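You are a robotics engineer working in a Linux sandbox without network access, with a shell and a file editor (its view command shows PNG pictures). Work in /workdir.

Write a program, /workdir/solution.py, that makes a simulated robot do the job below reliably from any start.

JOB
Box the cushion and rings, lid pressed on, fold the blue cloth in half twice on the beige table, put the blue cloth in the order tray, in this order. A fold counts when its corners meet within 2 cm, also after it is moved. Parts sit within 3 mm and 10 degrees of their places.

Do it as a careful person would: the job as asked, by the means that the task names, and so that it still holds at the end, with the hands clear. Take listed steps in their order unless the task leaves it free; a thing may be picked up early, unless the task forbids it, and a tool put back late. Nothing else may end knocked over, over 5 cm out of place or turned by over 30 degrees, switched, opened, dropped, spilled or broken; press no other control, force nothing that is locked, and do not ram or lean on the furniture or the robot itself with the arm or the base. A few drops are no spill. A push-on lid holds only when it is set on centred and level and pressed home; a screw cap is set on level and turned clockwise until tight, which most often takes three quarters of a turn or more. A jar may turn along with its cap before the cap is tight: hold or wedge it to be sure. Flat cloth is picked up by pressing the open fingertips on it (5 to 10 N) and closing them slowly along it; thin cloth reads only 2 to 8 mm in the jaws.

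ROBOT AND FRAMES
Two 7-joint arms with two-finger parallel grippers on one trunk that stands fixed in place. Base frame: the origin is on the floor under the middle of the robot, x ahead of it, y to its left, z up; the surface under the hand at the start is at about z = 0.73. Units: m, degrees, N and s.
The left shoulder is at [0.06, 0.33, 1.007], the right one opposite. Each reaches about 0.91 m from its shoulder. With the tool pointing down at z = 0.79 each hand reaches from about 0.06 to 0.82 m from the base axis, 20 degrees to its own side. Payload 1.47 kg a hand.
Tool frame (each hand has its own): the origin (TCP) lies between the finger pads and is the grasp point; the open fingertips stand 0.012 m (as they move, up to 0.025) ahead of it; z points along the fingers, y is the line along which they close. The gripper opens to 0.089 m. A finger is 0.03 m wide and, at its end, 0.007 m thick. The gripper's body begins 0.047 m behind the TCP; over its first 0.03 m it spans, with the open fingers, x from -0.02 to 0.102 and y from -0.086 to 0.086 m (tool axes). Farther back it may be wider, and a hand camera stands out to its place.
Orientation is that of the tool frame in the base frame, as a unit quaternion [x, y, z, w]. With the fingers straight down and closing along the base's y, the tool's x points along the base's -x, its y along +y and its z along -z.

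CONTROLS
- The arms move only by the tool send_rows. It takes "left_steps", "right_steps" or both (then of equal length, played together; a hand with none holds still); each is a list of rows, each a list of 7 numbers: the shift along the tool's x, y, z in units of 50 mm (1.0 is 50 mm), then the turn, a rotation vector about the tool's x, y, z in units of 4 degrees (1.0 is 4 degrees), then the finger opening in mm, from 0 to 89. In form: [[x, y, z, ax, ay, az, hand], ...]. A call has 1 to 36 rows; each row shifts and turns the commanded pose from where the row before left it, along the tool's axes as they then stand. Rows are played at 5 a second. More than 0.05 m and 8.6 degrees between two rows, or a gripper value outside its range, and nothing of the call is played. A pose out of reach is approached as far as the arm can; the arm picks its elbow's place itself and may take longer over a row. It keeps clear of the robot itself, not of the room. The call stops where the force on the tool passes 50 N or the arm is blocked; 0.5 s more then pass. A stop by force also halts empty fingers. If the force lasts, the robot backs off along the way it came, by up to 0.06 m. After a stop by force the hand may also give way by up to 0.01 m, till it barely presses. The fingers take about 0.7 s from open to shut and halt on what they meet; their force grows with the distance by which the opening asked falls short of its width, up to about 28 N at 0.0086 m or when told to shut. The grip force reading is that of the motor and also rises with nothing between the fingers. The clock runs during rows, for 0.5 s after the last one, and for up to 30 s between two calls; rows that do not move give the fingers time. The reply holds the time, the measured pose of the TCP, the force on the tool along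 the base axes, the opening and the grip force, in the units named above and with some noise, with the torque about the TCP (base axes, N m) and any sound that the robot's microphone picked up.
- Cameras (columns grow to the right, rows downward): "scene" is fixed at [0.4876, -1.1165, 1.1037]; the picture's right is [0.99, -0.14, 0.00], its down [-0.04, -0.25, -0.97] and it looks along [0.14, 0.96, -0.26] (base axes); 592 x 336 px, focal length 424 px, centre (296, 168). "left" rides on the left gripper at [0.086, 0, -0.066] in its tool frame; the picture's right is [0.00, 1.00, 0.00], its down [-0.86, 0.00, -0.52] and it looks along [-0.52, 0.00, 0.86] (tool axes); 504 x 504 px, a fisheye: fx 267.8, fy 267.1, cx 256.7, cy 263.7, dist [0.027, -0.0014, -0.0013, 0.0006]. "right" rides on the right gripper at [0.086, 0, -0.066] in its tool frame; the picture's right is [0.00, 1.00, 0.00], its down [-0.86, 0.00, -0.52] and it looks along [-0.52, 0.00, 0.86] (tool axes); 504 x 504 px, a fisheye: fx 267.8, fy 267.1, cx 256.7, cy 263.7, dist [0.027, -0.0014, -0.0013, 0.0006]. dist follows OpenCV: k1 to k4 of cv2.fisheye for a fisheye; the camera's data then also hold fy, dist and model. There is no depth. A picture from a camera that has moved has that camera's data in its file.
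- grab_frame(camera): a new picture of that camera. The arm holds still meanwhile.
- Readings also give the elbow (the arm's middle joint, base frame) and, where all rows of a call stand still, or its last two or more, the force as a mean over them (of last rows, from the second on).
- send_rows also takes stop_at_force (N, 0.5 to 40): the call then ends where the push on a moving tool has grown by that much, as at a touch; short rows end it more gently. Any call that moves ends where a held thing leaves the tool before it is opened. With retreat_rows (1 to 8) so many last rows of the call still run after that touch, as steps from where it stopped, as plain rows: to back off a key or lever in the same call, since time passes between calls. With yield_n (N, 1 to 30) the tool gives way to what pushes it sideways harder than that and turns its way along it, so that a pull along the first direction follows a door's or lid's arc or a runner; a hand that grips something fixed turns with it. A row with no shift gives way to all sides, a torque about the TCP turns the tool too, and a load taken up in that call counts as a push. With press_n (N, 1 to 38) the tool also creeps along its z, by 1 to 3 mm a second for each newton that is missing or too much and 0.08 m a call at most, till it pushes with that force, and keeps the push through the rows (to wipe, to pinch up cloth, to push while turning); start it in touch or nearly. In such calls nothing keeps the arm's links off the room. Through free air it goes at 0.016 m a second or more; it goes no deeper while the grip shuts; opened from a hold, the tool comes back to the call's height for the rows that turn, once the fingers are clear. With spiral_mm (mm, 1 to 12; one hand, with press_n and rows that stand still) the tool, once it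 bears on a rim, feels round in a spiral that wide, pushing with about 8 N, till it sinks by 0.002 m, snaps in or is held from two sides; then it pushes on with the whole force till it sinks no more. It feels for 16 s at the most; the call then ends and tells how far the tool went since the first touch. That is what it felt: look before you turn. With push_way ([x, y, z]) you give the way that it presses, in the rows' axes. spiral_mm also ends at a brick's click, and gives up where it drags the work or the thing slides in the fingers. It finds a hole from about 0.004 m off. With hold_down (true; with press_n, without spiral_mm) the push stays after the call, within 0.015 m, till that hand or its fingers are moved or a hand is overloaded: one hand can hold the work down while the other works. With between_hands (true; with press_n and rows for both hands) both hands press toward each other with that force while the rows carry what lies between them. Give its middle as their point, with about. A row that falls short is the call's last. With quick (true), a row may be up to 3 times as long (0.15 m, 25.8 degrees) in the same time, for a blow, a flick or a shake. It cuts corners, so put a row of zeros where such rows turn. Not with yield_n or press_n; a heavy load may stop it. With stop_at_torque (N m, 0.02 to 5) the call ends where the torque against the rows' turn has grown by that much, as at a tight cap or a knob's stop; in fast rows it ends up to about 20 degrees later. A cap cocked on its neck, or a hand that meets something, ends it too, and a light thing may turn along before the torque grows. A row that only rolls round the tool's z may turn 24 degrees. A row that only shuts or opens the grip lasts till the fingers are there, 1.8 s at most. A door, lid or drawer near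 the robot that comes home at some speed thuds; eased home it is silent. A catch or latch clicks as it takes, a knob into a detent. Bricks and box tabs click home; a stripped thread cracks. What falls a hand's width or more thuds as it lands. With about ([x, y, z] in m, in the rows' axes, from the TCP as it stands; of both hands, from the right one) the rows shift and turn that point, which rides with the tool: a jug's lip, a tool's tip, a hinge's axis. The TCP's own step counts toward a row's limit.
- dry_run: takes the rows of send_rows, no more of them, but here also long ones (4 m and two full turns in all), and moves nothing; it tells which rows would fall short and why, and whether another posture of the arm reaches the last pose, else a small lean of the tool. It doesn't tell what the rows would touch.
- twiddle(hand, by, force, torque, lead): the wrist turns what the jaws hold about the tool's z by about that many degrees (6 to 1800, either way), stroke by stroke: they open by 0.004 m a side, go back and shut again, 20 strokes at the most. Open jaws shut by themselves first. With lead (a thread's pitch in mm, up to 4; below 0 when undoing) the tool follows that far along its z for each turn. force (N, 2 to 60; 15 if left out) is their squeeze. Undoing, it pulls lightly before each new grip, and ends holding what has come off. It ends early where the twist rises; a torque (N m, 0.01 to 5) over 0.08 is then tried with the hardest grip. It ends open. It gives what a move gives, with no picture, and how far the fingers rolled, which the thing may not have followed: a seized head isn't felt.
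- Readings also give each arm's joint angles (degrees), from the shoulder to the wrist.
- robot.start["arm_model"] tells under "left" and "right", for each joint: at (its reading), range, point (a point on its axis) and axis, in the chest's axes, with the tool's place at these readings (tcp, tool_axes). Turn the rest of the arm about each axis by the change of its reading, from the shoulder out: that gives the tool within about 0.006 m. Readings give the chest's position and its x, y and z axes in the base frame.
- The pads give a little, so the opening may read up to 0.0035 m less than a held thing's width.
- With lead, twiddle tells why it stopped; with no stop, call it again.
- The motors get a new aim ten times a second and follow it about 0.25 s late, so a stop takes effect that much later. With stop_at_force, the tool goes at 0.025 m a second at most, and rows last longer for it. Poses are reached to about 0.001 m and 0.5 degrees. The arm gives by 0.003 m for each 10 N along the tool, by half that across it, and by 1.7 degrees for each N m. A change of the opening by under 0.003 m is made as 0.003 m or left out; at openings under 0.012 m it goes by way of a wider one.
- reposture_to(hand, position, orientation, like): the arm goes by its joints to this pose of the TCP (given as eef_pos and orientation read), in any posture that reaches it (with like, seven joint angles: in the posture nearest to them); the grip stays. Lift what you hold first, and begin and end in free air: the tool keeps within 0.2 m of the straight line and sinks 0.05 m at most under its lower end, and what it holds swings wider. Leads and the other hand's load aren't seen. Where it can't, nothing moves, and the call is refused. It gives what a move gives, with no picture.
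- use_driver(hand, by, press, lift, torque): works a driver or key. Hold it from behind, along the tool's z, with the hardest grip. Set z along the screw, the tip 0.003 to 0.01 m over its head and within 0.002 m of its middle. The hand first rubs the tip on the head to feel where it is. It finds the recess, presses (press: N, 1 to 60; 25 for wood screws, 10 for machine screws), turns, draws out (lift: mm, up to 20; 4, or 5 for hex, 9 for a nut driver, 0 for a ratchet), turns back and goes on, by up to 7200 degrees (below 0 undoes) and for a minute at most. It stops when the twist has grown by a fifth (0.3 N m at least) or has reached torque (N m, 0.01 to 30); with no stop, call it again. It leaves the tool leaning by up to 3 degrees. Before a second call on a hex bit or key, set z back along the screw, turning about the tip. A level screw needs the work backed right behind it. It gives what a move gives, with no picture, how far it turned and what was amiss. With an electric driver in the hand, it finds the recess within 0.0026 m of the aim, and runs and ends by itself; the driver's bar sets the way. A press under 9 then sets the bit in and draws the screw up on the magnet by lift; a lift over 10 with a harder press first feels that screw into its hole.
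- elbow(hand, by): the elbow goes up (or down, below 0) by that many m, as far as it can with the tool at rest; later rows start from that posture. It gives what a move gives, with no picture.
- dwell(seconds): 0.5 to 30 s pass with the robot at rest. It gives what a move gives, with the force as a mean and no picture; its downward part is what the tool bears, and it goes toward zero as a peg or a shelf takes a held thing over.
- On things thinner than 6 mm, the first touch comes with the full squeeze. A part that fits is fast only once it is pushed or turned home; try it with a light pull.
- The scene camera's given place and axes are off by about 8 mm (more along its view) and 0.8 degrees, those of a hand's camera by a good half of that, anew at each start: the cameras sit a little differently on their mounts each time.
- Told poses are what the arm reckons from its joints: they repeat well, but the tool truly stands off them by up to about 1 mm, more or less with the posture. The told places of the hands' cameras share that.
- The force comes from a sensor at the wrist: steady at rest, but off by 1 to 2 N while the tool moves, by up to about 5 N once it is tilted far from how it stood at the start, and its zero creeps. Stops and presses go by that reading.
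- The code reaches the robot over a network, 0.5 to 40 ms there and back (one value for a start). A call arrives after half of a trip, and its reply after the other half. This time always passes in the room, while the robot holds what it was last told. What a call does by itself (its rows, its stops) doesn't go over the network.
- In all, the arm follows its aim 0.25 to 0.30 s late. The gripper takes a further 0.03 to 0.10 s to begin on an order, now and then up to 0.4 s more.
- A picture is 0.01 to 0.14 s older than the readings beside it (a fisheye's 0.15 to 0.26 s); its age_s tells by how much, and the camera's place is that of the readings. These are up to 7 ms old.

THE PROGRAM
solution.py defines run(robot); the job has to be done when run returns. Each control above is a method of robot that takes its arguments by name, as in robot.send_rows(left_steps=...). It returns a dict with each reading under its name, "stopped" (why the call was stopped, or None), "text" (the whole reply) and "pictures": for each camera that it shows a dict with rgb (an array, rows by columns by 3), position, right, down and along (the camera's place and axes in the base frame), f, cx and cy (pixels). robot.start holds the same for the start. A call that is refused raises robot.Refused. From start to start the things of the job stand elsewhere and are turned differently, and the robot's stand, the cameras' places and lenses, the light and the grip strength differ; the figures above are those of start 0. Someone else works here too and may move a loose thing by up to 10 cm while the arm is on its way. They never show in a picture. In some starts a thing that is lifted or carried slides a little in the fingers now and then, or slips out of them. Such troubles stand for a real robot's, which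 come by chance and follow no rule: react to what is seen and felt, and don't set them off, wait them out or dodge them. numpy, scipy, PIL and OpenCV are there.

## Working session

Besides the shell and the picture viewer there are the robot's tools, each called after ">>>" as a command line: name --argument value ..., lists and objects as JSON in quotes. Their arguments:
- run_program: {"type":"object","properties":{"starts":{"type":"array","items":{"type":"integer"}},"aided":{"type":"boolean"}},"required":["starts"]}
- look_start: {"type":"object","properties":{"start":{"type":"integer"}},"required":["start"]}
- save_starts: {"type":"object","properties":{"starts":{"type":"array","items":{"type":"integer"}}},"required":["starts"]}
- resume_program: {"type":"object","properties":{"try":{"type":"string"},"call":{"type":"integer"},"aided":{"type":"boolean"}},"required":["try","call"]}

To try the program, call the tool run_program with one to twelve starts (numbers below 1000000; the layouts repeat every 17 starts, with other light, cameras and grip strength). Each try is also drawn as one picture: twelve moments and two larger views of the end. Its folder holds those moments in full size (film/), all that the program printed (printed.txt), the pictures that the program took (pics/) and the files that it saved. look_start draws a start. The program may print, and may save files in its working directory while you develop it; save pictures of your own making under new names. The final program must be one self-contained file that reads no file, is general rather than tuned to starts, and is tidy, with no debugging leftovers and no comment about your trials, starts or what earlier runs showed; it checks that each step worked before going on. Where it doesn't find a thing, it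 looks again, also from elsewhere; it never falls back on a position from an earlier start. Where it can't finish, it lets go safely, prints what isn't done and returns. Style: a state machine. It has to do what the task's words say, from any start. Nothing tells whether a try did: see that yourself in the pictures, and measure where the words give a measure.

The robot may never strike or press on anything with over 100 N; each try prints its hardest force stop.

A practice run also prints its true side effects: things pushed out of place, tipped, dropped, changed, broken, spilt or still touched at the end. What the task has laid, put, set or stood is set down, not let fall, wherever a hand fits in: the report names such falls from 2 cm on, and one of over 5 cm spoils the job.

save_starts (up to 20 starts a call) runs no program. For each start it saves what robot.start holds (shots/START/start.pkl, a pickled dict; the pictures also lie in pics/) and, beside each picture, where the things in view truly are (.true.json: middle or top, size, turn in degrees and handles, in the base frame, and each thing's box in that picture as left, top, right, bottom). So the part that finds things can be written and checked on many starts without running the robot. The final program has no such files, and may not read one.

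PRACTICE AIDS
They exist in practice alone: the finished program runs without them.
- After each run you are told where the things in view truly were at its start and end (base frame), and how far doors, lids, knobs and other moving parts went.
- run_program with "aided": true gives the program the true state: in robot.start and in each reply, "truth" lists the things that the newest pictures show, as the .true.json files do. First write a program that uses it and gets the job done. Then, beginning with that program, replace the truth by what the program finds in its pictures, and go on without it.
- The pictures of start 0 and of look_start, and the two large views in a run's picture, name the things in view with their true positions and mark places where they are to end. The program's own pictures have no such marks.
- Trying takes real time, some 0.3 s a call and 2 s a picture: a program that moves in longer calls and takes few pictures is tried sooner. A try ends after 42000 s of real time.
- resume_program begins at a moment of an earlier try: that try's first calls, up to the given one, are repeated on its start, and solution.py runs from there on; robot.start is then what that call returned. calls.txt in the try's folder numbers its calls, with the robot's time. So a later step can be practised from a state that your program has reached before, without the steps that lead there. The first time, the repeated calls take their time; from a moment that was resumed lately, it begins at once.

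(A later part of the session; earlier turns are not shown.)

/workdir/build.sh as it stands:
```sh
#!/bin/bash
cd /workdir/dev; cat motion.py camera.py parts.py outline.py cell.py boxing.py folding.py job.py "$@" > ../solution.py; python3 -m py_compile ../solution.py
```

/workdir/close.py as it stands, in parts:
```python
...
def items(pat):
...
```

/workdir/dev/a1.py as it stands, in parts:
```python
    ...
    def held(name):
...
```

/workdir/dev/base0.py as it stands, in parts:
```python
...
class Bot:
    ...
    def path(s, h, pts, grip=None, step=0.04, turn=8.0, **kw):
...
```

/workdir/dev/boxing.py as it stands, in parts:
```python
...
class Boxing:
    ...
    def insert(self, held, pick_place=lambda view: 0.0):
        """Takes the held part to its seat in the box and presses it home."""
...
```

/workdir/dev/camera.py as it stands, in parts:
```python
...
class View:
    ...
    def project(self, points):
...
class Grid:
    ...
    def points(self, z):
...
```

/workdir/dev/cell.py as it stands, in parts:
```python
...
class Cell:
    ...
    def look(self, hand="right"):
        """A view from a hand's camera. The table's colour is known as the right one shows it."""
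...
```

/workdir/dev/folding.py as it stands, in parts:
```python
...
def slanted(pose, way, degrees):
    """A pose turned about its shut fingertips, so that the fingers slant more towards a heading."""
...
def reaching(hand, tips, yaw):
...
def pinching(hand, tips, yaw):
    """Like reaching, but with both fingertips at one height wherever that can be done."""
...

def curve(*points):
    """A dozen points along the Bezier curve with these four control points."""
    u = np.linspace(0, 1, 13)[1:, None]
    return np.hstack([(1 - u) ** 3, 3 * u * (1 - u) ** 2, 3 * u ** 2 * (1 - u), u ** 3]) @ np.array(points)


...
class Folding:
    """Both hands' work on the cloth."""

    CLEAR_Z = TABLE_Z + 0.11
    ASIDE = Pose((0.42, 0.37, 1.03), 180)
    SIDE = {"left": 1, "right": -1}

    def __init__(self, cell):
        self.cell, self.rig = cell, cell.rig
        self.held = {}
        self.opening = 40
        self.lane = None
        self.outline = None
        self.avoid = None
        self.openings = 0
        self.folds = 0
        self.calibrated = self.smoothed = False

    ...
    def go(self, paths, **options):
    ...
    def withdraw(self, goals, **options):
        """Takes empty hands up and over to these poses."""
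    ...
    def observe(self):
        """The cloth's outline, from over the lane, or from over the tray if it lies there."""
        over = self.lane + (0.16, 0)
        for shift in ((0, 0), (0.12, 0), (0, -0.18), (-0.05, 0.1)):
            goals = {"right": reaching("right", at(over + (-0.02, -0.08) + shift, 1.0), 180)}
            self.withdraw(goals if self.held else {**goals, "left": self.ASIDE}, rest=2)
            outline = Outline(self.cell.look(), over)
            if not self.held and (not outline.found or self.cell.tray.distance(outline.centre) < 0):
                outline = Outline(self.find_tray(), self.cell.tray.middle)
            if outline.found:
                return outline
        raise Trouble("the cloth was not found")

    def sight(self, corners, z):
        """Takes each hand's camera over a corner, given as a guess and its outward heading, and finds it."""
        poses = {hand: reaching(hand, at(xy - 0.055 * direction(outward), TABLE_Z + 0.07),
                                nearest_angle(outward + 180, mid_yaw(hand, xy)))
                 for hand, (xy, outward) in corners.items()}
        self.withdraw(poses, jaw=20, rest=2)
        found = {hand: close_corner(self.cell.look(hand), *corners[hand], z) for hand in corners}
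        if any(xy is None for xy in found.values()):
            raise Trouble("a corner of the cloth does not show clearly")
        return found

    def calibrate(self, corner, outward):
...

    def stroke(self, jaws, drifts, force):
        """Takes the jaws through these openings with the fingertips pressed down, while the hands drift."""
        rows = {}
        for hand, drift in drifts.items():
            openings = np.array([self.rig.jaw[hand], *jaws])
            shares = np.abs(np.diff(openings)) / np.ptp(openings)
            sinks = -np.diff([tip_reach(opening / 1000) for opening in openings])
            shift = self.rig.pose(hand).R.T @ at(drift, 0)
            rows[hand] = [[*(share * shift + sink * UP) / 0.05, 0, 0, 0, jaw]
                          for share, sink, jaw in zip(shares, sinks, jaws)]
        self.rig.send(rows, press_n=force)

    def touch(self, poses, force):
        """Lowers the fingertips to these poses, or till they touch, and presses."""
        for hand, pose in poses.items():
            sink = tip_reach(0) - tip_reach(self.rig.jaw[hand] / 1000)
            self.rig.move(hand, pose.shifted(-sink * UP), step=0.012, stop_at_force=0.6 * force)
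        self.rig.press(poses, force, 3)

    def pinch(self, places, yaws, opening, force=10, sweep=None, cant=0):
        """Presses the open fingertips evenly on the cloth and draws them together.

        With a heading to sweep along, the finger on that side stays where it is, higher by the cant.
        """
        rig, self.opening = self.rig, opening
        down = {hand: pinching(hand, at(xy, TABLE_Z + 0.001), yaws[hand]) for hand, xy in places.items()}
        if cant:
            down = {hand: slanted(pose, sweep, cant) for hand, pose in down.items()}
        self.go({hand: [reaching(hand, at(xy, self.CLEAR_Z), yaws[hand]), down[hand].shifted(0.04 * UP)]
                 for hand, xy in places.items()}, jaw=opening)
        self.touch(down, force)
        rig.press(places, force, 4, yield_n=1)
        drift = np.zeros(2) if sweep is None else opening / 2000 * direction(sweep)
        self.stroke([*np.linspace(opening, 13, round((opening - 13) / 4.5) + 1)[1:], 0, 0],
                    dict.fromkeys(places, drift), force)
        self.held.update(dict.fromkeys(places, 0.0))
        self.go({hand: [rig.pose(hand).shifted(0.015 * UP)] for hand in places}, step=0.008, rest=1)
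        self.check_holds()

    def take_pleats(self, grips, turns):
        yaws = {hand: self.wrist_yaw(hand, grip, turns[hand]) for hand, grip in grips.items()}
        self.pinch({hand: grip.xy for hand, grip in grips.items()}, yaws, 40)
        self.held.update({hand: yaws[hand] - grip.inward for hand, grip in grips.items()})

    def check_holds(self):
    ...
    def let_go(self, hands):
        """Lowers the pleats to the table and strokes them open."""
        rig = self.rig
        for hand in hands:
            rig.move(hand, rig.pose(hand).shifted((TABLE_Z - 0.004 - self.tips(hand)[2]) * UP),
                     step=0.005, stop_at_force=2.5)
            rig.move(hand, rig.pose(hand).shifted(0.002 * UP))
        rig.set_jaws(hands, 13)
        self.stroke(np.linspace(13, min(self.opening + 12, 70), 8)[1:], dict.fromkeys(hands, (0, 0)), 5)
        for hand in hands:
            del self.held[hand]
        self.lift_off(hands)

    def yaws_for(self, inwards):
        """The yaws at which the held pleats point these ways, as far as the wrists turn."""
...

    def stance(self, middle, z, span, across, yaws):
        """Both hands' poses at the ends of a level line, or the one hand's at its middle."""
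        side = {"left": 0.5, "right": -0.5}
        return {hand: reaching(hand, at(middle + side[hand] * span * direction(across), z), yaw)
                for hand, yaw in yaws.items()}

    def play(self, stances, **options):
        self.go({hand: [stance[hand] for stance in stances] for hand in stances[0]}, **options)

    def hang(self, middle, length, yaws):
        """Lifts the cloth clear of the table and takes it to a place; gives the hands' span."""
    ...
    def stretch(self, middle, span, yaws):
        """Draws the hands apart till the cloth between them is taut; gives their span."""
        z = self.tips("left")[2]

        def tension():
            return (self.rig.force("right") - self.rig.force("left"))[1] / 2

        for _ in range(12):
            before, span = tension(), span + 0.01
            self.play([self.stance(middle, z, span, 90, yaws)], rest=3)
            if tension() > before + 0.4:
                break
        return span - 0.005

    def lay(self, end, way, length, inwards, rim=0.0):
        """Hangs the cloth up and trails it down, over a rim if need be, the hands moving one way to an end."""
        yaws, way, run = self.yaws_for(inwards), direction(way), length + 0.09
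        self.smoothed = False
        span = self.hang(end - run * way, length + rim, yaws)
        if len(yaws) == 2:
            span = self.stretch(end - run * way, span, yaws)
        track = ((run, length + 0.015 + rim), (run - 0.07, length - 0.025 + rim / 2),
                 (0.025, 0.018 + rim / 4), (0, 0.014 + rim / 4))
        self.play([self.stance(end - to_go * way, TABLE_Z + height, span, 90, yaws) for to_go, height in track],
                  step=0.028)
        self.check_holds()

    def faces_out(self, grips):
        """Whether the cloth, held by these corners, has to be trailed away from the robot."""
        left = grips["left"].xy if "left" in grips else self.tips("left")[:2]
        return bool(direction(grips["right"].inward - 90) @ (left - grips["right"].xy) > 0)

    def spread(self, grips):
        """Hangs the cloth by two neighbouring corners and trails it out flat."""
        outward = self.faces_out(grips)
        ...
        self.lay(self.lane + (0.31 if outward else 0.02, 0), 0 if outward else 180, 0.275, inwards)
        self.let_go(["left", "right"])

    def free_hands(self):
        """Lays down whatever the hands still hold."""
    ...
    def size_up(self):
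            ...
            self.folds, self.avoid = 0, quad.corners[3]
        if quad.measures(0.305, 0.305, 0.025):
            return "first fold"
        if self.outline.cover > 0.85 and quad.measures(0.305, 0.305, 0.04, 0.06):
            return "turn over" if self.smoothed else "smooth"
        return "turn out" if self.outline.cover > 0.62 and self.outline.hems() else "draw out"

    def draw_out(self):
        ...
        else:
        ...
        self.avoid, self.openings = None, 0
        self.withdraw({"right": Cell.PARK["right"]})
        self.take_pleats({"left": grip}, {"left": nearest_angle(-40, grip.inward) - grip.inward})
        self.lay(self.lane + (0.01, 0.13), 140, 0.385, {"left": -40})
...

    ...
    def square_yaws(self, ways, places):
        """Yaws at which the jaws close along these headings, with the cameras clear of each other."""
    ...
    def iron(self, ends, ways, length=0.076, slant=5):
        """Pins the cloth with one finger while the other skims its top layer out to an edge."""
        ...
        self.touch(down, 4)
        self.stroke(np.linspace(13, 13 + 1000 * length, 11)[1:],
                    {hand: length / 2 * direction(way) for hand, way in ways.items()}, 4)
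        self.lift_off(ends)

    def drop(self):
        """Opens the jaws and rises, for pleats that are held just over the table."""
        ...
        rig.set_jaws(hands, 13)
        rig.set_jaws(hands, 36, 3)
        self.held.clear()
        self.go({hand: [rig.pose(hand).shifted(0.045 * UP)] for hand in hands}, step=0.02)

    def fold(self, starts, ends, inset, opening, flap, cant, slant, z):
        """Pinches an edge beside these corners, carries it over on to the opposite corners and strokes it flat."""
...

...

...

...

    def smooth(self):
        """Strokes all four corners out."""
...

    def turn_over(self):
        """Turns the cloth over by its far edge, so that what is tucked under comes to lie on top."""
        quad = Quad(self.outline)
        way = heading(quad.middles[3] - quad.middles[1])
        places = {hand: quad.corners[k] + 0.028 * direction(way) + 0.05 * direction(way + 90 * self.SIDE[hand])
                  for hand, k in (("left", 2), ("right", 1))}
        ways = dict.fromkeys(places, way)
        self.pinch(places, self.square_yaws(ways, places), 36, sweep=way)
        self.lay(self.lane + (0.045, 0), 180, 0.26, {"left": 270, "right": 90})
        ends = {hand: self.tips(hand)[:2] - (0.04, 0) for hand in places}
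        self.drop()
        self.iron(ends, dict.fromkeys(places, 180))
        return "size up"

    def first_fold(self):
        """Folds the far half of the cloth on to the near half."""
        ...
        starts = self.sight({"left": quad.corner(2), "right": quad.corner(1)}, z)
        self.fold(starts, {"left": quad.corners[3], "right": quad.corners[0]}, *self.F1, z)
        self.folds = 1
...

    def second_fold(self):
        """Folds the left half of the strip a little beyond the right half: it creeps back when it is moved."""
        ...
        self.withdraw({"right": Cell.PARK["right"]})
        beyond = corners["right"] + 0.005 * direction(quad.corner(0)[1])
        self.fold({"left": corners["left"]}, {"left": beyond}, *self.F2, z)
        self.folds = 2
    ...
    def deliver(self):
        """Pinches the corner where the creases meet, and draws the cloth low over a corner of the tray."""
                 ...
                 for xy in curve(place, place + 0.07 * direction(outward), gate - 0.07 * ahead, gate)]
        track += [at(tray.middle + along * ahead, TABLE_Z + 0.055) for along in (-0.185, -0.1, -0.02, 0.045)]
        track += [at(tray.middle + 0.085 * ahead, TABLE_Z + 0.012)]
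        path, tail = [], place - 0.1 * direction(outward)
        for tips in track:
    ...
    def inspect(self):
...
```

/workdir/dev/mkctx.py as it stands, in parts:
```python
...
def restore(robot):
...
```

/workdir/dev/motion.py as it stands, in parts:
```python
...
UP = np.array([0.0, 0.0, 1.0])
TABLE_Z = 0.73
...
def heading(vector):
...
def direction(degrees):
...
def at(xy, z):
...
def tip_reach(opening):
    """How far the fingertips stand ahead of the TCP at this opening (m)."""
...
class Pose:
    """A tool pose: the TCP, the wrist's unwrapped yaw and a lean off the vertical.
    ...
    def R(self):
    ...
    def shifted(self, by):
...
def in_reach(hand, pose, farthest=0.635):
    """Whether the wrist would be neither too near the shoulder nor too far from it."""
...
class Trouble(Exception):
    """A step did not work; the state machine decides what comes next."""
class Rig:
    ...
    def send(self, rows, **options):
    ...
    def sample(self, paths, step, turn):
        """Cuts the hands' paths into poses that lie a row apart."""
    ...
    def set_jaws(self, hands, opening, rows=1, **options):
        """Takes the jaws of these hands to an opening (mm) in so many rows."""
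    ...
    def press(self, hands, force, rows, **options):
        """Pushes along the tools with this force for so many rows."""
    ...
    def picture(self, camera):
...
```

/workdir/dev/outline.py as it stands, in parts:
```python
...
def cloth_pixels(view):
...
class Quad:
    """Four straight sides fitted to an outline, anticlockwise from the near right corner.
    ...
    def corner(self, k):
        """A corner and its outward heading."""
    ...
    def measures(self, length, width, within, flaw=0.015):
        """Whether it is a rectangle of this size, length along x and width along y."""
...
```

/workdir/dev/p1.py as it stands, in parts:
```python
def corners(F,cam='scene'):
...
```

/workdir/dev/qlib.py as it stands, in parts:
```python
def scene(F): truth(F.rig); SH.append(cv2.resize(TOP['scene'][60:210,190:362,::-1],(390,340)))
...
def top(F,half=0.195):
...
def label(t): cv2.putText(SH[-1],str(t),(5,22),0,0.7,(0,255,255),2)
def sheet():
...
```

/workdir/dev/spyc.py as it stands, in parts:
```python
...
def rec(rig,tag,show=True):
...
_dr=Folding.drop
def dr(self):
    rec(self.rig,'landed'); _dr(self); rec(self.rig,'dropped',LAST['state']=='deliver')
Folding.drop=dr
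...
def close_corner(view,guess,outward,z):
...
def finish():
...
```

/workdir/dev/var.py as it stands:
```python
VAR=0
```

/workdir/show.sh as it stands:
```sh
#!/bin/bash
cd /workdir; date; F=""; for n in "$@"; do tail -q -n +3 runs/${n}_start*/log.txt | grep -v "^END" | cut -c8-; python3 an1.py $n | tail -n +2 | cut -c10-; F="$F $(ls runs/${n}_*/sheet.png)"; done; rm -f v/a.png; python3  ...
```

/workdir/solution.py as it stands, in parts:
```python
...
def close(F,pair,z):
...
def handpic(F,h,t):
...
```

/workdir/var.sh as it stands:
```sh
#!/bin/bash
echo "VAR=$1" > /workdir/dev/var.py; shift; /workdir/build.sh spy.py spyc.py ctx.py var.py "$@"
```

```bash
cd /workdir && cp dev/folding.py dev/folding_v3.py && python3 - <<'E'
import re
p='dev/folding.py'; s=open(p).read()
def sub(a,b):
    global s
    assert s.count(a)==1,(s.count(a),a); s=s.replace(a,b)
def block(start,end,new):
    global s
    i=s.index(start); j=s.index(end,i); s=s[:i]+new+s[j:]

sub('''def curve(*points):''','''def cant(opening, thickness):
    """The slant at which one fingertip stands on cloth of this thickness and the other on the table."""
    return np.degrees(np.arcsin(thickness / (max(opening, 13) / 1000 + 0.007)))


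def curve(*points):''')
block("    def stroke(self","    def touch(",'''    def stroke(self, jaws, ways, force, thickness=0.0):
        """Takes the jaws through these openings with the fingertips pressed down.

        Where a hand has a way, one finger goes that way and the other stays, on cloth of this thickness.
        """
        rows = {}
        for hand, way in ways.items():
            start, first, poses = self.rig.pose(hand), self.rig.jaw[hand], []
            for jaw in jaws:
                pose = start.shifted((tip_reach(first / 1000) - tip_reach(jaw / 1000)) * start.R[:, 2])
                if way is not None:
                    pose = slanted(pose, way, cant(jaw, thickness) - cant(first, thickness))
                    pose = pose.shifted(abs(jaw - first) / 2000 * at(direction(way), 0))
                poses.append(pose)
            rows[hand] = [[*row[:6], jaw] for row, jaw in zip(self.rig.rows(hand, poses), jaws)]
        self.rig.send(rows, press_n=force)

''')
block("    def pinch(self","    def take_pleats(",'''    def pinch(self, places, yaws, opening, force=10, sweep=None, thickness=0.0):
        """Presses the open fingertips evenly down and draws them together, or sweeps one towards the other."""
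        rig, self.opening = self.rig, opening
        down = {hand: slanted(pinching(hand, at(xy, TABLE_Z + 0.001), yaws[hand]), sweep or 0, cant(opening, thickness))
                for hand, xy in places.items()}
        self.go({hand: [reaching(hand, at(xy, self.CLEAR_Z), yaws[hand]), down[hand].shifted(0.04 * UP)]
                 for hand, xy in places.items()}, jaw=opening)
        self.touch(down, force)
        rig.press(places, force, 4, yield_n=1)
        self.stroke([*np.linspace(opening, 13, round((opening - 13) / 4) + 1)[1:], 0, 0],
                    dict.fromkeys(places, sweep), force, thickness)
        self.held.update(dict.fromkeys(places, 0.0))
        self.go({hand: [rig.pose(hand).shifted(0.015 * UP)] for hand in places}, step=0.008, rest=1)
        self.check_holds()

    def take_edge(self, points, way, flap, layers):
        """Pins the cloth a flap's width inside these points of an edge, and pushes the flap up against the pin."""
        opening, yaws = flap + 0.01, self.square_yaws(dict.fromkeys(points, way), points)
        self.pinch({hand: xy + (flap - opening / 2) * direction(way) for hand, xy in points.items()},
                   yaws, 1000 * opening, sweep=way, thickness=layers * self.LAYER)
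        return yaws

''')
sub("self.stroke(np.linspace(13, min(self.opening + 12, 70), 8)[1:], dict.fromkeys(hands, (0, 0)), 5)","self.stroke(np.linspace(13, min(self.opening + 12, 70), 8)[1:], dict.fromkeys(hands), 5)")
sub('''        self.stroke(np.linspace(13, 13 + 1000 * length, 11)[1:],
                    {hand: length / 2 * direction(way) for hand, way in ways.items()}, 4)''','''        self.stroke(np.linspace(13, 13 + 1000 * length, 11)[1:], ways, 4)''')
sub('''    SIDE = {"left": 1, "right": -1}
''','''    SIDE = {"left": 1, "right": -1}
    LAYER = 0.0027
    INSET = 0.072
''')
sub("self.calibrated = self.smoothed = False","self.calibrated = self.smoothed = self.pleats_far = False")
block("    def lay(self","    def faces_out(",'''    def lay(self, end, way, length, inwards):
        """Hangs the cloth up over the lane and trails it down, the hands moving one way to an end."""
        yaws, way, run = self.yaws_for(inwards), direction(way), length + 0.09
        self.smoothed = False
        over = np.maximum(end - run * way, (self.lane[0] + 0.1, -1))
        span = self.hang(over, length, yaws)
        if len(yaws) == 2:
            span = self.stretch(over, span, yaws)
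        track = ((run, length + 0.045), (run, length + 0.015), (run - 0.07, length - 0.025), (0.025, 0.018), (0, 0.014))
        self.play([self.stance(end - to_go * way, TABLE_Z + height, span, 90, yaws) for to_go, height in track],
                  step=0.028)
        self.check_holds()

''')
sub('''            self.play([self.stance(middle, z, span, 90, yaws)], rest=3)
''','''            self.play([self.stance(middle, z, span, 90, yaws)], rest=3)
            self.check_holds()
''')
sub('''        self.let_go(["left", "right"])
''','''        self.let_go(["left", "right"])
        self.pleats_far = outward
''')
sub('''        if quad.measures(0.305, 0.305, 0.025):
            return "first fold"
        if self.outline.cover > 0.85 and quad.measures(0.305, 0.305, 0.04, 0.06):
            return "turn over" if self.smoothed else "smooth"
''','''        if quad.measures(0.305, 0.305, 0.02, 0.012) and not self.pleats_far:
            return "first fold"
        if self.outline.cover > 0.85 and quad.measures(0.305, 0.305, 0.04, 0.06):
            return "turn over" if self.smoothed or self.pleats_far else "smooth"
''')
block("    def fold(self","    def smooth(",'''    def lies_at(self, view, points, z):
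        """Whether a view shows cloth at most of these places."""
        return view.sample(cloth_pixels(view), view.project(np.insert(points, 2, z, axis=1)[None])).mean() > 0.5

    def fold(self, starts, ends, layers):
        """Takes an edge beside these corners, carries it over on to the opposite corners and strokes it flat."""
        way, z = heading(sum(ends[hand] - starts[hand] for hand in starts)), TABLE_Z + layers * self.LAYER
        ahead, inward = direction(way), {hand: direction(way + 90 * self.SIDE[hand]) for hand in starts}
        flap, spare, slant = self.FOLDS[layers]
        edge = {hand: xy + self.INSET * inward[hand] for hand, xy in starts.items()}
        yaws = self.take_edge(edge, way, flap, layers)
        taken = {hand: self.tips(hand)[:2] for hand in starts}

        def stance(hand, share, height):
            goal = ends[hand] + self.INSET * inward[hand] - (flap + spare) * ahead
            tips = at(taken[hand] + share * (goal - taken[hand]), TABLE_Z + height)
            return slanted(reaching(hand, tips, yaws[hand]), way + 180, share * slant)

        def carry(*track):
            self.play([{hand: stance(hand, *point) for hand in starts} for point in track], step=0.018, rest=2)
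            self.check_holds()

        def lay_down(edge, way):
            self.drop()
            for aside in (0.0, -0.054):
                self.iron({hand: xy + aside * inward[hand] for hand, xy in edge.items()}, dict.fromkeys(edge, way))

        carry((0.12, 0.05), (0.3, 0.09))
        if layers > 1 and self.lies_at(self.cell.look("left"), edge["left"] + 0.015 * ahead
                                       + np.outer(np.linspace(-0.05, 0.03, 9), inward["left"]), z):
            carry((0.1, 0.04), (0, 0.018))
            lay_down(edge, way + 180)
            raise Trouble("the lower layer stayed behind")
        carry((0.5, 0.112), (0.72, 0.093))
        if layers == 1:
            for hand in starts:
                seen = close_corner(self.cell.look(hand), ends[hand], way - 45 * self.SIDE[hand], z)
                ends[hand] = ends[hand] if seen is None else seen
        carry((0.9, 0.052), (1, 0.025), (1, z - TABLE_Z + 0.012))
        lay_down({hand: xy + self.INSET * inward[hand] for hand, xy in ends.items()}, way)

    FOLDS = {1: (0.032, -0.002, 15), 2: (0.038, 0.008, 20)}
    CARRY = 0.055

''')
block("    def turn_over(self","    def first_fold(",'''    def turn_over(self):
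        """Turns the cloth over by its far edge, so that what is tucked under comes to lie on top."""
        quad = Quad(self.outline)
        way = heading(quad.middles[3] - quad.middles[1])
        self.take_edge({hand: quad.corners[k] + self.INSET * direction(way + 90 * self.SIDE[hand])
                        for hand, k in (("left", 2), ("right", 1))}, way, 0.032, 1)
        self.lay(self.lane + (0.045, 0), 180, 0.265, {"left": 270, "right": 90})
        self.pleats_far = False
        ends = {hand: self.tips(hand)[:2] - (0.038, 0) for hand in self.held}
        self.drop()
        for aside in (0.0, 0.054):
            self.iron({hand: xy + (0, aside * self.SIDE[hand]) for hand, xy in ends.items()}, dict.fromkeys(ends, 180))
        return "size up"

''')
sub('''"right": quad.corners[0]}, *self.F1, z)''','''"right": quad.corners[0]}, 1)''')
sub('''        beyond = corners["right"] + 0.005 * direction(quad.corner(0)[1])
        self.fold({"left": corners["left"]}, {"left": beyond}, *self.F2, z)''','''        beyond = corners["right"] + 0.006 * direction(quad.corner(0)[1])
        self.fold({"left": corners["left"]}, {"left": beyond}, 2)''')
sub('''        found = {hand: close_corner(self.cell.look(hand), *corners[hand], z) for hand in corners}
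        if any(xy is None for xy in found.values()):
            raise Trouble("a corner of the cloth does not show clearly")
        return found
''','''        views = {hand: self.cell.look(hand) for hand in corners}
        found = {hand: close_corner(views[hand], *corners[hand], z) for hand in corners}
        if any(xy is None for xy in found.values()):
            raise Trouble("a corner of the cloth does not show clearly")
        return found
''')
sub('''        track += [at(tray.middle + along * ahead, TABLE_Z + 0.055) for along in (-0.185, -0.1, -0.02, 0.045)]
        track += [at(tray.middle + 0.085 * ahead, TABLE_Z + 0.012)]
''','''        track += [at(tray.middle + along * ahead, TABLE_Z + height) for along, height in self.TRACK]
''')
sub("    CARRY = 0.055\n","    TRACK = ((-0.185, 0.055), (-0.1, 0.055), (-0.02, 0.055), (0.045, 0.055), (0.085, 0.012))\n")
open(p,'w').write(s)
E
cat > dev/q19.py <<'E'
def run(robot):
    job=restore(robot); F=job.folding; rig=F.rig
    F.TRACK=[((-0.185,0.055),(-0.12,0.10),(-0.06,0.105),(0.01,0.10),(0.055,0.05),(0.085,0.012)),
             ((-0.185,0.055),(-0.12,0.13),(-0.07,0.14),(-0.01,0.135),(0.05,0.06),(0.085,0.012)),
             ((-0.185,0.04),(-0.1,0.04),(-0.02,0.04),(0.06,0.035),(0.085,0.012))][VAR]
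    try:
        F.outline=F.observe(); F.deliver()
        try: F.inspect()
        finally: top(F,0.15); scene(F)
    except Trouble as e: print('TROUBLE',e)
    finally: sheet(); finish()
E
python3 dev/mkctx.py; ./var.sh 0 qlib.py q19.py; grep -c "does not show" runs/069*/log.txt | tr '\n' ' '
```

```text
27
runs/069_start34/log.txt:0 runs/069_start35/log.txt:0 runs/069_start36/log.txt:5 runs/069_start37/log.txt:0 runs/069_start38/log.txt:0 runs/069_start39/log.txt:0 runs/069_start40/log.txt:0 runs/069_start41/log.txt:0 runs/069_start42/log.txt:0 runs/069_start43/log.txt:0 runs/069_start44/log.txt:0 runs/069_start45/log.txt:0 
```

>>> resume_program --try "054_start3" --call 311 --aided true

```text
start 3: the program ran to its end; ended at 551 s after 25 calls; force stops 0; side effects: none; picture: runs/074_start3/film.png
truly, at the start (base frame, m): ring box middle [0.292, -0.216, 0.747], turned 126.0 degrees; ring cushion middle [0.439, -0.122, 0.751], turned -162.0 degrees; copper ring middle [0.392, -0.191, 0.75], turned 118.0 degrees; copper ring middle [0.266, -0.353, 0.741], turned -18.0 degrees; copper ring middle [0.324, -0.357, 0.741], turned 132.0 degrees; ring box lid middle [0.292, -0.05, 0.754], turned -125.0 degrees; blue cloth middle [0.431, 0.129, 0.746], its own corners [[0.494, 0.043, 0.731], [0.43, 0.132, 0.731], [0.338, 0.237, 0.731], [0.498, 0.132, 0.731]], 28% lying open; beige table top [0.596, 0.152, 0.73], turned 90.0 degrees; order tray top [0.382, 0.446, 0.734], turned -100.0 degrees; grey work board middle [0.377, -0.156, 0.737], turned -75.0 degrees
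truly, at the end (base frame, m): ring box middle [0.619, -0.266, 0.738], turned 180.0 degrees; ring box lid middle [0.619, -0.266, 0.762], turned 180.0 degrees; blue cloth middle [0.373, 0.443, 0.742], its own corners [[0.44, 0.356, 0.741], [0.435, 0.363, 0.746], [0.424, 0.357, 0.745], [0.437, 0.359, 0.738]], 24% lying open; beige table top [0.596, 0.152, 0.73], turned 90.0 degrees; order tray top [0.382, 0.446, 0.734], turned -100.0 degrees; order tray middle [0.382, 0.446, 0.744], turned -100.0 degrees; grey work board middle [0.377, -0.156, 0.737], turned -75.0 degrees
```

```bash
cd /workdir && ./var.sh 1 qlib.py q19.py
```

```text
(no output)
```

>>> resume_program --try "054_start3" --call 311 --aided true

```text
start 3: the program ran to its end; ended at 552 s after 26 calls; force stops 0; side effects: none; picture: runs/075_start3/film.png
truly, at the start (base frame, m): ring box middle [0.292, -0.216, 0.747], turned 126.0 degrees; ring cushion middle [0.439, -0.122, 0.751], turned -162.0 degrees; copper ring middle [0.392, -0.191, 0.75], turned 118.0 degrees; copper ring middle [0.266, -0.353, 0.741], turned -18.0 degrees; copper ring middle [0.324, -0.357, 0.741], turned 132.0 degrees; ring box lid middle [0.292, -0.05, 0.754], turned -125.0 degrees; blue cloth middle [0.431, 0.129, 0.746], its own corners [[0.494, 0.043, 0.731], [0.43, 0.132, 0.731], [0.338, 0.237, 0.731], [0.498, 0.132, 0.731]], 28% lying open; beige table top [0.596, 0.152, 0.73], turned 90.0 degrees; order tray top [0.382, 0.446, 0.734], turned -100.0 degrees; grey work board middle [0.377, -0.156, 0.737], turned -75.0 degrees
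truly, at the end (base frame, m): ring box middle [0.619, -0.266, 0.738], turned 180.0 degrees; ring box lid middle [0.619, -0.266, 0.762], turned 180.0 degrees; blue cloth middle [0.372, 0.457, 0.748], its own corners [[0.433, 0.371, 0.74], [0.426, 0.38, 0.742], [0.407, 0.367, 0.735], [0.419, 0.373, 0.738]], 21% lying open; beige table top [0.596, 0.152, 0.73], turned 90.0 degrees; order tray top [0.382, 0.446, 0.734], turned -100.0 degrees; order tray middle [0.382, 0.446, 0.744], turned -100.0 degrees; grey work board middle [0.377, -0.156, 0.737], turned -75.0 degrees
```

```bash
cd /workdir && ./show.sh 074 075; python3 an2.py 074; python3 an2.py 075; python3 an2.py 068
```

```text
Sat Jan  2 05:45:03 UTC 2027
observe top1 cover 0.29 true [8, 7, 7, 13] quad [161, 160, 164, 157] flaw 5
  delive before   -6,0,5 -1,2,10 -3,9,9 XY 9 3D 13
  delive pinched  -6,-1,3 -2,1,7 -6,8,7 XY 10 3D 12
pinch l 7.6mm 10N
  delive landed   3,-3,3 -2,3,7 -12,-4,6 XY 15 3D 15
  delive dropped  3,-3,3 -2,4,8 -13,-2,7 XY 16 3D 17
  delive final    3,-3,3 -2,4,8 -13,-2,7 XY 16 3D 17
inspect top2 cover 0.26 true [5, 10, 13, 15] quad [164, 161, 135, 148] flaw 12 in tray -0.027
observe top1 cover 0.29 true [8, 7, 7, 13] quad [161, 160, 164, 158] flaw 5
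  delive before   -6,0,5 -1,2,10 -3,9,9 XY 9 3D 13
  delive pinched  -5,-1,3 -1,1,7 -4,9,7 XY 10 3D 12
pinch l 7.3mm 13N
  delive landed   14,-1,3 6,7,5 -11,-7,-3 XY 26 3D 26
  delive dropped  14,-2,2 7,7,4 -12,-6,-3 XY 26 3D 27
  delive final    14,-2,2 7,7,4 -12,-6,-3 XY 26 3D 27
inspect top2 cover 0.22 in tray -0.024
 the cloth does not lie folded in the tray
t3 0.381 0.445 80.0 turn 47->124 len 186->189 from [0.42 0.14] shift(along,across,z) [[1, -5, 0], [4, -2, 0], [2, 2, -1]]
t3 0.381 0.445 80.0 turn 47->123 len 181->170 from [0.42 0.14] shift(along,across,z) [[-4, -14, 0], [3, -10, -2], [-4, 4, -10]]
t3 0.381 0.445 80.0 turn 46->120 len 181->184 from [0.42 0.14] shift(along,across,z) [[3, -6, 1], [9, -6, 2], [9, -5, 1]]
```

```bash
cd /workdir && python3 - <<'E'
p='dev/folding.py'; s=open(p).read()
s=s.replace("TRACK = ((-0.185, 0.055), (-0.1, 0.055), (-0.02, 0.055), (0.045, 0.055), (0.085, 0.012))","TRACK = ((-0.185, 0.055), (-0.12, 0.088), (-0.06, 0.092), (0.01, 0.09), (0.055, 0.05), (0.085, 0.012))")
s=s.replace("FOLDS = {1: (0.032, -0.002, 15), 2: (0.038, 0.008, 20)}","FOLDS = {1: (0.032, -0.002, 15), 2: (0.038, 0.010, 20)}").replace('corners["right"] + 0.006 *','corners["right"] + 0.003 *')
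open(p,'w').write(s)
E
cat > dev/q18.py <<'E'
_dr2=Folding.drop
def dr2(self):
    for h in self.held:
        if LAST['state']!='deliver': handpic(self,h,'landed '+h)
    _dr2(self)
Folding.drop=dr2
def run(robot):
    job=restore(robot); F=job.folding; rig=F.rig
    try:
        F.outline=F.observe(); F.first_fold()
        F.outline=F.observe(); Q=Quad(F.outline); close(F,{"left":Q.corner(3),"right":Q.corner(0)},0.736); F.second_fold()
        F.outline=F.observe(); close(F,{"right":Quad(F.outline).corner(0)},0.738); top(F,0.12)
        F.deliver()
        try: F.inspect()
        finally: top(F,0.15)
    except Trouble as e: print('TROUBLE',e)
    finally: sheet(); finish()
E
./var.sh 0 qlib.py q18.py
```

```text
(no output)
```

>>> resume_program --try "069_start37" --call 249 --aided true

```text
start 37: the program crashed; ended at 443 s after 22 calls; force stops 0; side effects: care cloth is still touched; picture: runs/076_start37/film.png
truly, at the start (base frame, m): ring box middle [0.292, -0.216, 0.747], turned 126.0 degrees; ring cushion middle [0.439, -0.122, 0.751], turned -162.0 degrees; copper ring middle [0.392, -0.191, 0.75], turned 118.0 degrees; copper ring middle [0.266, -0.353, 0.741], turned -18.0 degrees; copper ring middle [0.324, -0.357, 0.741], turned 132.0 degrees; ring box lid middle [0.292, -0.05, 0.754], turned -125.0 degrees; blue cloth middle [0.431, 0.129, 0.746], its own corners [[0.494, 0.043, 0.731], [0.43, 0.132, 0.731], [0.338, 0.237, 0.731], [0.498, 0.132, 0.731]], 28% lying open; beige table top [0.596, 0.152, 0.73], turned 90.0 degrees; order tray top [0.382, 0.446, 0.734], turned -100.0 degrees; grey work board middle [0.377, -0.156, 0.737], turned -75.0 degrees; order tray middle [0.382, 0.446, 0.744], turned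 -100.0 degrees
truly, at the end (base frame, m): ring box middle [0.609, -0.26, 0.738], turned -177.0 degrees; ring box lid middle [0.609, -0.26, 0.762], turned -177.0 degrees; blue cloth middle [0.412, 0.127, 0.736], its own corners [[0.36, -0.021, 0.761], [0.325, -0.02, 0.732], [0.339, 0.283, 0.731], [0.415, 0.203, 0.733]], 49% lying open; beige table top [0.596, 0.152, 0.73], turned 90.0 degrees; order tray top [0.382, 0.446, 0.734], turned -100.0 degrees; grey work board middle [0.377, -0.157, 0.737], turned -75.0 degrees; order tray middle [0.382, 0.446, 0.744], turned -100.0 degrees; black work board middle [0.636, -0.143, 0.516], turned -90.0 degrees; purple bead middle [0.574, -0.238, 0.521], turned -90.0 degrees
Traceback (most recent call last):
  File "solution.py", line 2097, in run
    F.outline=F.observe(); F.first_fold()
                           ~~~~~~~~~~~~^^
  File "solution.py", line 2001, in g
    try: return f(self)
                ~^^^^^^
  File "solution.py", line 1816, in first_fold
    self.fold(starts, {"left": quad.corners[3], "right": quad.corners[0]}, 1)
    ~~~~~~~~~^^^^^^^^^^^^^^^^^^^^^^^^^^^^^^^^^^^^^^^^^^^^^^^^^^^^^^^^^^^^^^^^
  File "solution.py", line 1782, in fold
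    lay_down({hand: xy + self.INSET * inward[hand] for hand, xy in ends.items()}, way)
    ~~~~~~~~^^^^^^^^^^^^^^^^^^^^^^^^^^^^^^^^^^^^^^^^^^^^^^^^^^^^^^^^^^^^^^^^^^^^^^^^^^
  File "solution.py", line 1766, in lay_down
    self.drop()
    ~~~~~~~~~^^
  File "solution.py", line 2091, in dr2
    if LAST['state']!='deliver': handpic(self,h,'landed '+h)
                                 ^^^^^^^
NameError: name 'handpic' is not defined
```

>>> resume_program --try "069_start42" --call 283 --aided true

```text
start 42: the program crashed; ended at 498 s after 22 calls; force stops 0; side effects: care cloth is still touched; picture: runs/077_start42/film.png
truly, at the start (base frame, m): ring box middle [0.622, -0.084, 0.744], turned 16.0 degrees; ring cushion middle [0.443, -0.346, 0.742], turned 151.0 degrees; copper ring middle [0.515, -0.189, 0.75], turned 81.0 degrees; copper ring middle [0.401, -0.079, 0.75], turned -85.0 degrees; copper ring middle [0.511, -0.086, 0.75], turned 179.0 degrees; ring box lid middle [0.64, -0.166, 0.751], turned 18.0 degrees; blue cloth middle [0.474, 0.145, 0.747], its own corners [[0.54, 0.068, 0.732], [0.479, 0.16, 0.731], [0.395, 0.243, 0.731], [0.532, 0.136, 0.731]], 26% lying open; beige table top [0.696, 0.152, 0.73], turned 90.0 degrees; order tray top [0.529, 0.445, 0.734], turned -113.0 degrees; grey work board middle [0.503, -0.155, 0.737], turned -86.0 degrees; order tray middle [0.529, 0.445, 0.744], turned -113.0 degrees
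truly, at the end (base frame, m): ring box middle [0.714, -0.266, 0.738], turned 4.0 degrees; ring box lid middle [0.714, -0.266, 0.762], turned 4.0 degrees; blue cloth middle [0.457, 0.116, 0.736], its own corners [[0.425, -0.034, 0.757], [0.385, -0.038, 0.734], [0.377, 0.264, 0.732], [0.443, 0.245, 0.747]], 47% lying open; beige table top [0.696, 0.152, 0.73], turned 90.0 degrees; order tray top [0.529, 0.445, 0.734], turned -113.0 degrees; grey work board middle [0.501, -0.161, 0.737], turned -84.0 degrees; order tray middle [0.529, 0.445, 0.744], turned -113.0 degrees
Traceback (most recent call last):
  File "solution.py", line 2097, in run
    F.outline=F.observe(); F.first_fold()
                           ~~~~~~~~~~~~^^
  File "solution.py", line 2001, in g
    try: return f(self)
                ~^^^^^^
  File "solution.py", line 1816, in first_fold
    self.fold(starts, {"left": quad.corners[3], "right": quad.corners[0]}, 1)
    ~~~~~~~~~^^^^^^^^^^^^^^^^^^^^^^^^^^^^^^^^^^^^^^^^^^^^^^^^^^^^^^^^^^^^^^^^
  File "solution.py", line 1782, in fold
    lay_down({hand: xy + self.INSET * inward[hand] for hand, xy in ends.items()}, way)
    ~~~~~~~~^^^^^^^^^^^^^^^^^^^^^^^^^^^^^^^^^^^^^^^^^^^^^^^^^^^^^^^^^^^^^^^^^^^^^^^^^^
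  File "solution.py", line 1766, in lay_down
    self.drop()
    ~~~~~~~~~^^
  File "solution.py", line 2091, in dr2
    if LAST['state']!='deliver': handpic(self,h,'landed '+h)
                                 ^^^^^^^
NameError: name 'handpic' is not defined
```

```bash
cd /workdir && ./show.sh 076 077; python3 an2.py 076; python3 an2.py 077
```

```text
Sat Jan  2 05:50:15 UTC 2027
observe top1 cover 1.07 true [312, 310, 300, 310] quad [314, 309, 309, 309] flaw 8
sight right 2,2
sight right 1,-1
pinch l 1.7mm 24N r 2.8mm 4N
sight left -1,5
sight right 0,-2
observe top1 cover 1.06 true [308, 308, 300, 308] quad [302, 307, 311, 311] flaw 7
sight right 4,1
sight right 2,0
pinch l 2.3mm 28N r 2.3mm 28N
sight left -1,2
sight right -1,3
37 0.382 0.451 80.5
42 0.539 0.442 66.9
```

View /workdir/v/a.png

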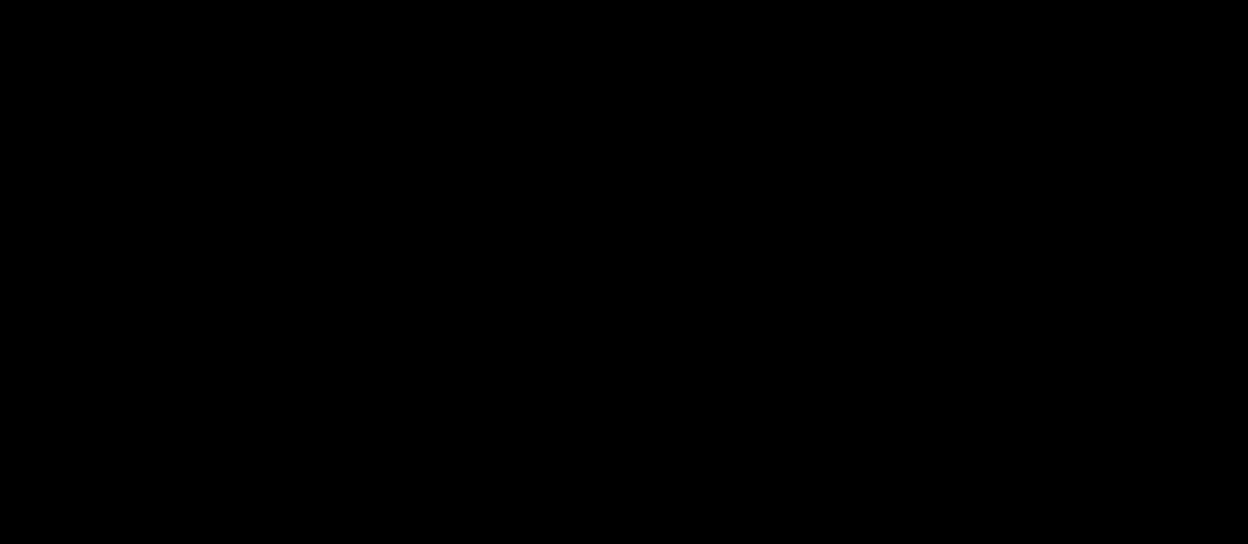

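```bash
cd /workdir && cat >> dev/qlib.py <<'E'
LAST['quiet']=True
def close(F,pair,z):
    try: F.sight(pair,z)
    except Trouble as e: print(e)
    for c in CLOSE[-len(pair):]:
        im=c['pic']['rgb'][130:400,100:410,::-1]; SH.append(cv2.convertScaleAbs(cv2.resize(im,(390,340)),alpha=150/im.mean())); label(c['hand'])
def handpic(F,h,t):
    F.rig.picture(h); im=SPY['pics'][-1][2]['rgb'][190:460,100:410,::-1]; SH.append(cv2.convertScaleAbs(cv2.resize(im,(390,340)),alpha=130/im.mean())); label(t)
E
ls runs/076_start37/pics runs/076_start37/film | tr '\n' ' '; cat runs/076_start37/calls.txt | cut -c1-100 | tail -24
```

```text
runs/076_start37/film: 00_416s.png 01_416s.png 02_416s.png 03_416s.png 04_416s.png 05_422s.png 06_422s.png 07_435s.png 08_435s.png 09_435s.png 10_443s.png 11_443s.png  runs/076_start37/pics: 292_left.json 292_left.png 293_scene.json 293_scene.png 297_right.json 297_right.png 299_left.json 299_left.png 300_right.json 300_right.png 301_scene.json 301_scene.png 309_scene.json 309_scene.png 312_left.json 312_left.png 313_right.json 313_right.png 248 416.0 s send_rows
249 416.0 s grab_frame
250 416.0 s grab_frame
251 416.7 s send_rows
252 417.5 s send_rows
253 419.8 s send_rows
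254 419.8 s grab_frame
255 422.3 s send_rows
256 422.3 s grab_frame
257 422.3 s grab_frame
258 422.4 s grab_frame
259 424.7 s send_rows
260 426.8 s send_rows
261 429.1 s send_rows
262 430.3 s send_rows
263 431.6 s send_rows
264 434.0 s send_rows
265 435.1 s send_rows
266 435.1 s grab_frame
267 437.6 s send_rows
268 440.2 s send_rows
269 440.2 s grab_frame
270 440.2 s grab_frame
271 442.8 s send_rows
```

```bash
cd /workdir && rm -f v/a.png && python3 - <<'E'
import cv2,numpy as np
T=[]
for r in ('076_start37','077_start42'):
    import glob
    F=sorted(glob.glob(f'runs/{r}/pics/*.png')); row=[]
    L=[f for f in F if 'left' in f]; R=[f for f in F if 'right' in f]
    for f in (L[-2],L[-1],R[-1]):
        im=cv2.imread(f)[90:440,60:450]; row.append(cv2.convertScaleAbs(im,alpha=135/im.mean()))
    im=cv2.imread(sorted(glob.glob(f'runs/{r}/film/*.png'))[-1]); print(im.shape)
    row.append(cv2.resize(im[60:210,190:362] if im.shape[0]<400 else im,(390,350)))
    T.append(np.hstack(row))
cv2.imwrite('v/a.png',np.vstack(T))
E
```

```text
(400, 640, 3)
(400, 640, 3)
```

View /workdir/v/a.png

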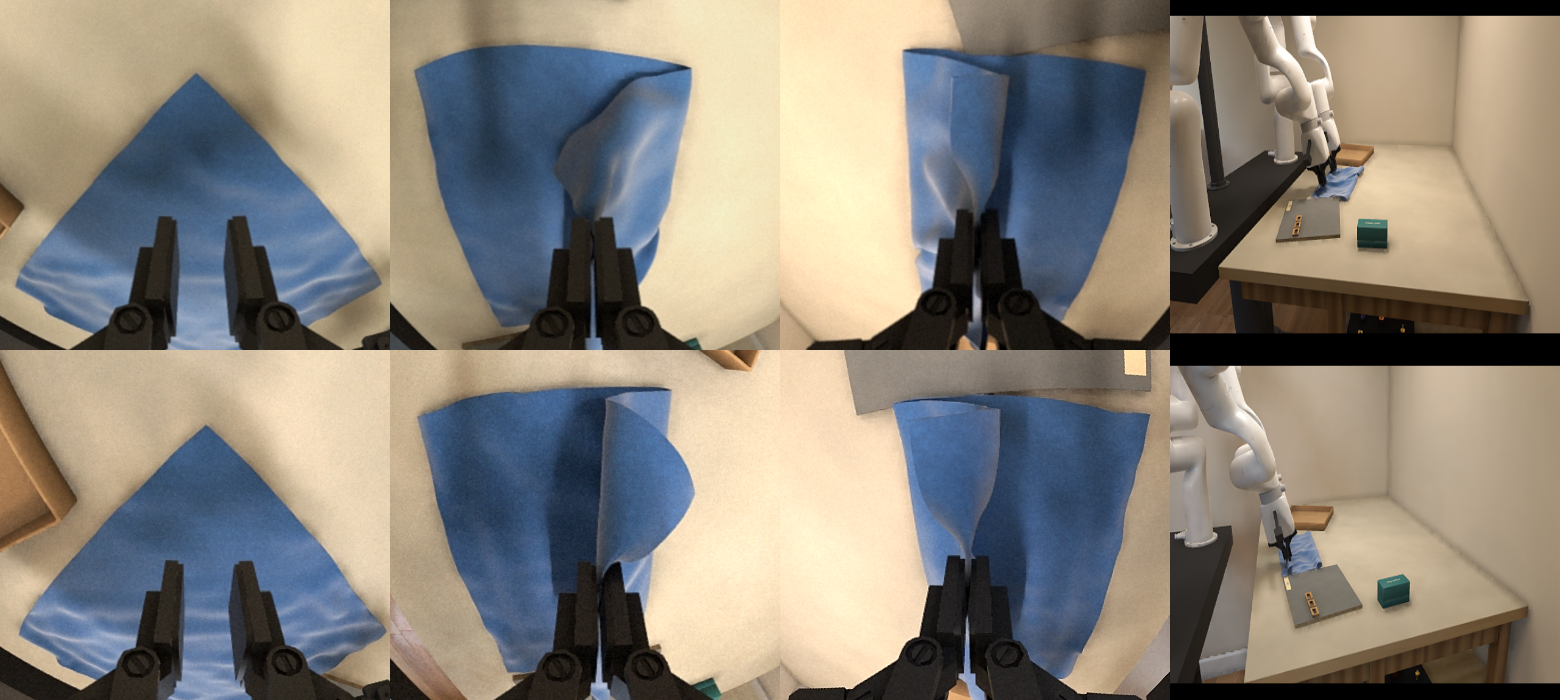

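```bash
cd /workdir && cat > ed.py <<'E'
class Ed:
    def __init__(s,p): s.p='/workdir/dev/'+p; s.s=open(s.p).read()
    def sub(s,a,b):
        assert s.s.count(a)==1,(s.s.count(a),a); s.s=s.s.replace(a,b)
    def block(s,start,end,new):
        assert s.s.count(start)==1,(s.s.count(start),start)
        i=s.s.index(start); j=s.s.index(end,i) if end else len(s.s); s.s=s.s[:i]+new+s.s[j:]
    def save(s): open(s.p,'w').write(s.s)
E
python3 - <<'E'
import sys; sys.path.insert(0,'/workdir')
from ed import Ed
e=Ed('folding.py')
e.sub("INSET = 0.072","INSET = 0.038\n    RELEASE = 0.035")
e.sub('''def cant(opening''','''def easing(hand, tips, yaw, way, most):
    """The pose that trails a hem one way with the least bend: slanted back as far as the arm reaches."""
    upright = reaching(hand, tips, yaw)
    poses = (slanted(upright, way + 180, degrees) for degrees in np.arange(most, 0, -2))
    return next((pose for pose in poses if in_reach(hand, pose)), upright)


def cant(opening''')
e.sub('''        self.go({hand: [rig.pose(hand).shifted(0.045 * UP)] for hand in hands}, step=0.02)
''','''        self.go({hand: [rig.pose(hand).shifted(-0.045 * rig.pose(hand).R[:, 2])] for hand in hands}, step=0.02)
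''')
e.sub("rig.set_jaws(hands, 36, 3)","rig.set_jaws(hands, opening, 2)")
e.sub("def drop(self):","def drop(self, opening=36):")
e.sub("return slanted(reaching(hand, tips, yaws[hand]), way + 180, share * slant)","return easing(hand, tips, yaws[hand], way, share * slant)")
e.sub('''            self.drop()
            for aside in (0.0, -0.054):
                self.iron({hand: xy + aside * inward[hand] for hand, xy in edge.items()}, dict.fromkeys(edge, way))
''','''            self.drop(24)
            self.iron({hand: xy - 0.015 * inward[hand] for hand, xy in edge.items()}, dict.fromkeys(edge, way))
''')
e.sub("carry((0.9, 0.052), (1, 0.025), (1, z - TABLE_Z + 0.012))","carry((0.9, 0.06), (1, self.RELEASE))")
e.sub("np.linspace(-0.05, 0.03, 9)","np.linspace(-0.025, 0.03, 9)")
e.sub("FOLDS = {1: (0.032, -0.002, 15), 2: (0.038, 0.010, 20)}","FOLDS = {1: (0.032, 0.0, 28), 2: (0.038, 0.010, 42)}")
e.sub('''        self.withdraw({"right": Cell.PARK["right"]})
        beyond''','''        self.withdraw({"right": self.ASIDE["right"]})
        beyond''')
e.sub("ASIDE = Pose((0.42, 0.37, 1.03), 180)",'ASIDE = {"left": Pose((0.42, 0.37, 1.03), 180), "right": Pose((0.42, -0.52, 1.03), 180)}')
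e.sub('"left": self.ASIDE}','"left": self.ASIDE["left"]}')
e.block("    def lay(self","    def faces_out(",'''    def lay(self, end, way, length, inwards, low=0.014, slant=0):
        """Hangs the cloth up over the lane and trails it down, the hands moving one way to an end."""
        yaws, ahead, run = self.yaws_for(inwards), direction(way), length + 0.09
        self.smoothed = False
        over = np.maximum(end - run * ahead, (self.lane[0] + 0.1, -1))
        span = self.hang(over, length, yaws)
        if len(yaws) == 2:
            span = self.stretch(over, span, yaws)
        track = ((run, length + 0.045, 0), (run, length + 0.015, 0), (run - 0.07, length - 0.025, 0),
                 (0.011 + low, 0.004 + low, slant), (0, low, slant))
        self.play([self.stance(end - to_go * ahead, TABLE_Z + height, span, 90, yaws, way, degrees)
                   for to_go, height, degrees in track], step=0.028)
        self.check_holds()

''')
e.block("    def stance(self","    def play(",'''    def stance(self, middle, z, span, across, yaws, way=0, slant=0):
        """Both hands' poses at the ends of a level line, or the one hand's at its middle."""
        return {hand: easing(hand, at(middle + self.SIDE[hand] * span / 2 * direction(across), z), yaw, way, slant)
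                for hand, yaw in yaws.items()}

''')
e.sub('''self.lay(self.lane + (0.045, 0), 180, 0.265, {"left": 270, "right": 90})''','''self.lay(self.lane + (0.045, 0), 180, 0.265, {"left": 270, "right": 90}, self.RELEASE, 28)''')
e.sub('''        ends = {hand: self.tips(hand)[:2] - (0.038, 0) for hand in self.held}
        self.drop()
        for aside in (0.0, 0.054):
            self.iron({hand: xy + (0, aside * self.SIDE[hand]) for hand, xy in ends.items()}, dict.fromkeys(ends, 180))
''','''        ends = {hand: self.tips(hand)[:2] + (-0.038, 0.015 * self.SIDE[hand]) for hand in self.held}
        self.drop(24)
        self.iron(ends, dict.fromkeys(ends, 180))
''')
e.save()
e=Ed('spyc.py')
e.sub('''def dr(self):
    rec(self.rig,'landed'); _dr(self); rec(self.rig,'dropped',LAST['state']=='deliver')''','''def dr(self,*a):
    rec(self.rig,'landed',LAST['state']=='deliver'); _dr(self,*a); rec(self.rig,'dropped')''')
e.save()
e=Ed('q18.py')
e.block("def dr2","Folding.drop=dr2",'''def dr2(self,*a):
    H=list(self.held); print('slant',[round(np.degrees(np.linalg.norm(self.rig.pose(h).lean))) for h in H])
    if LAST['state']!='deliver': handpic(self,H[0],'landed')
    _dr2(self,*a)
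    if LAST['state']!='deliver': handpic(self,H[0],'dropped')
''')
e.save()
E
./var.sh 0 qlib.py q18.py
```

```text
(no output)
```

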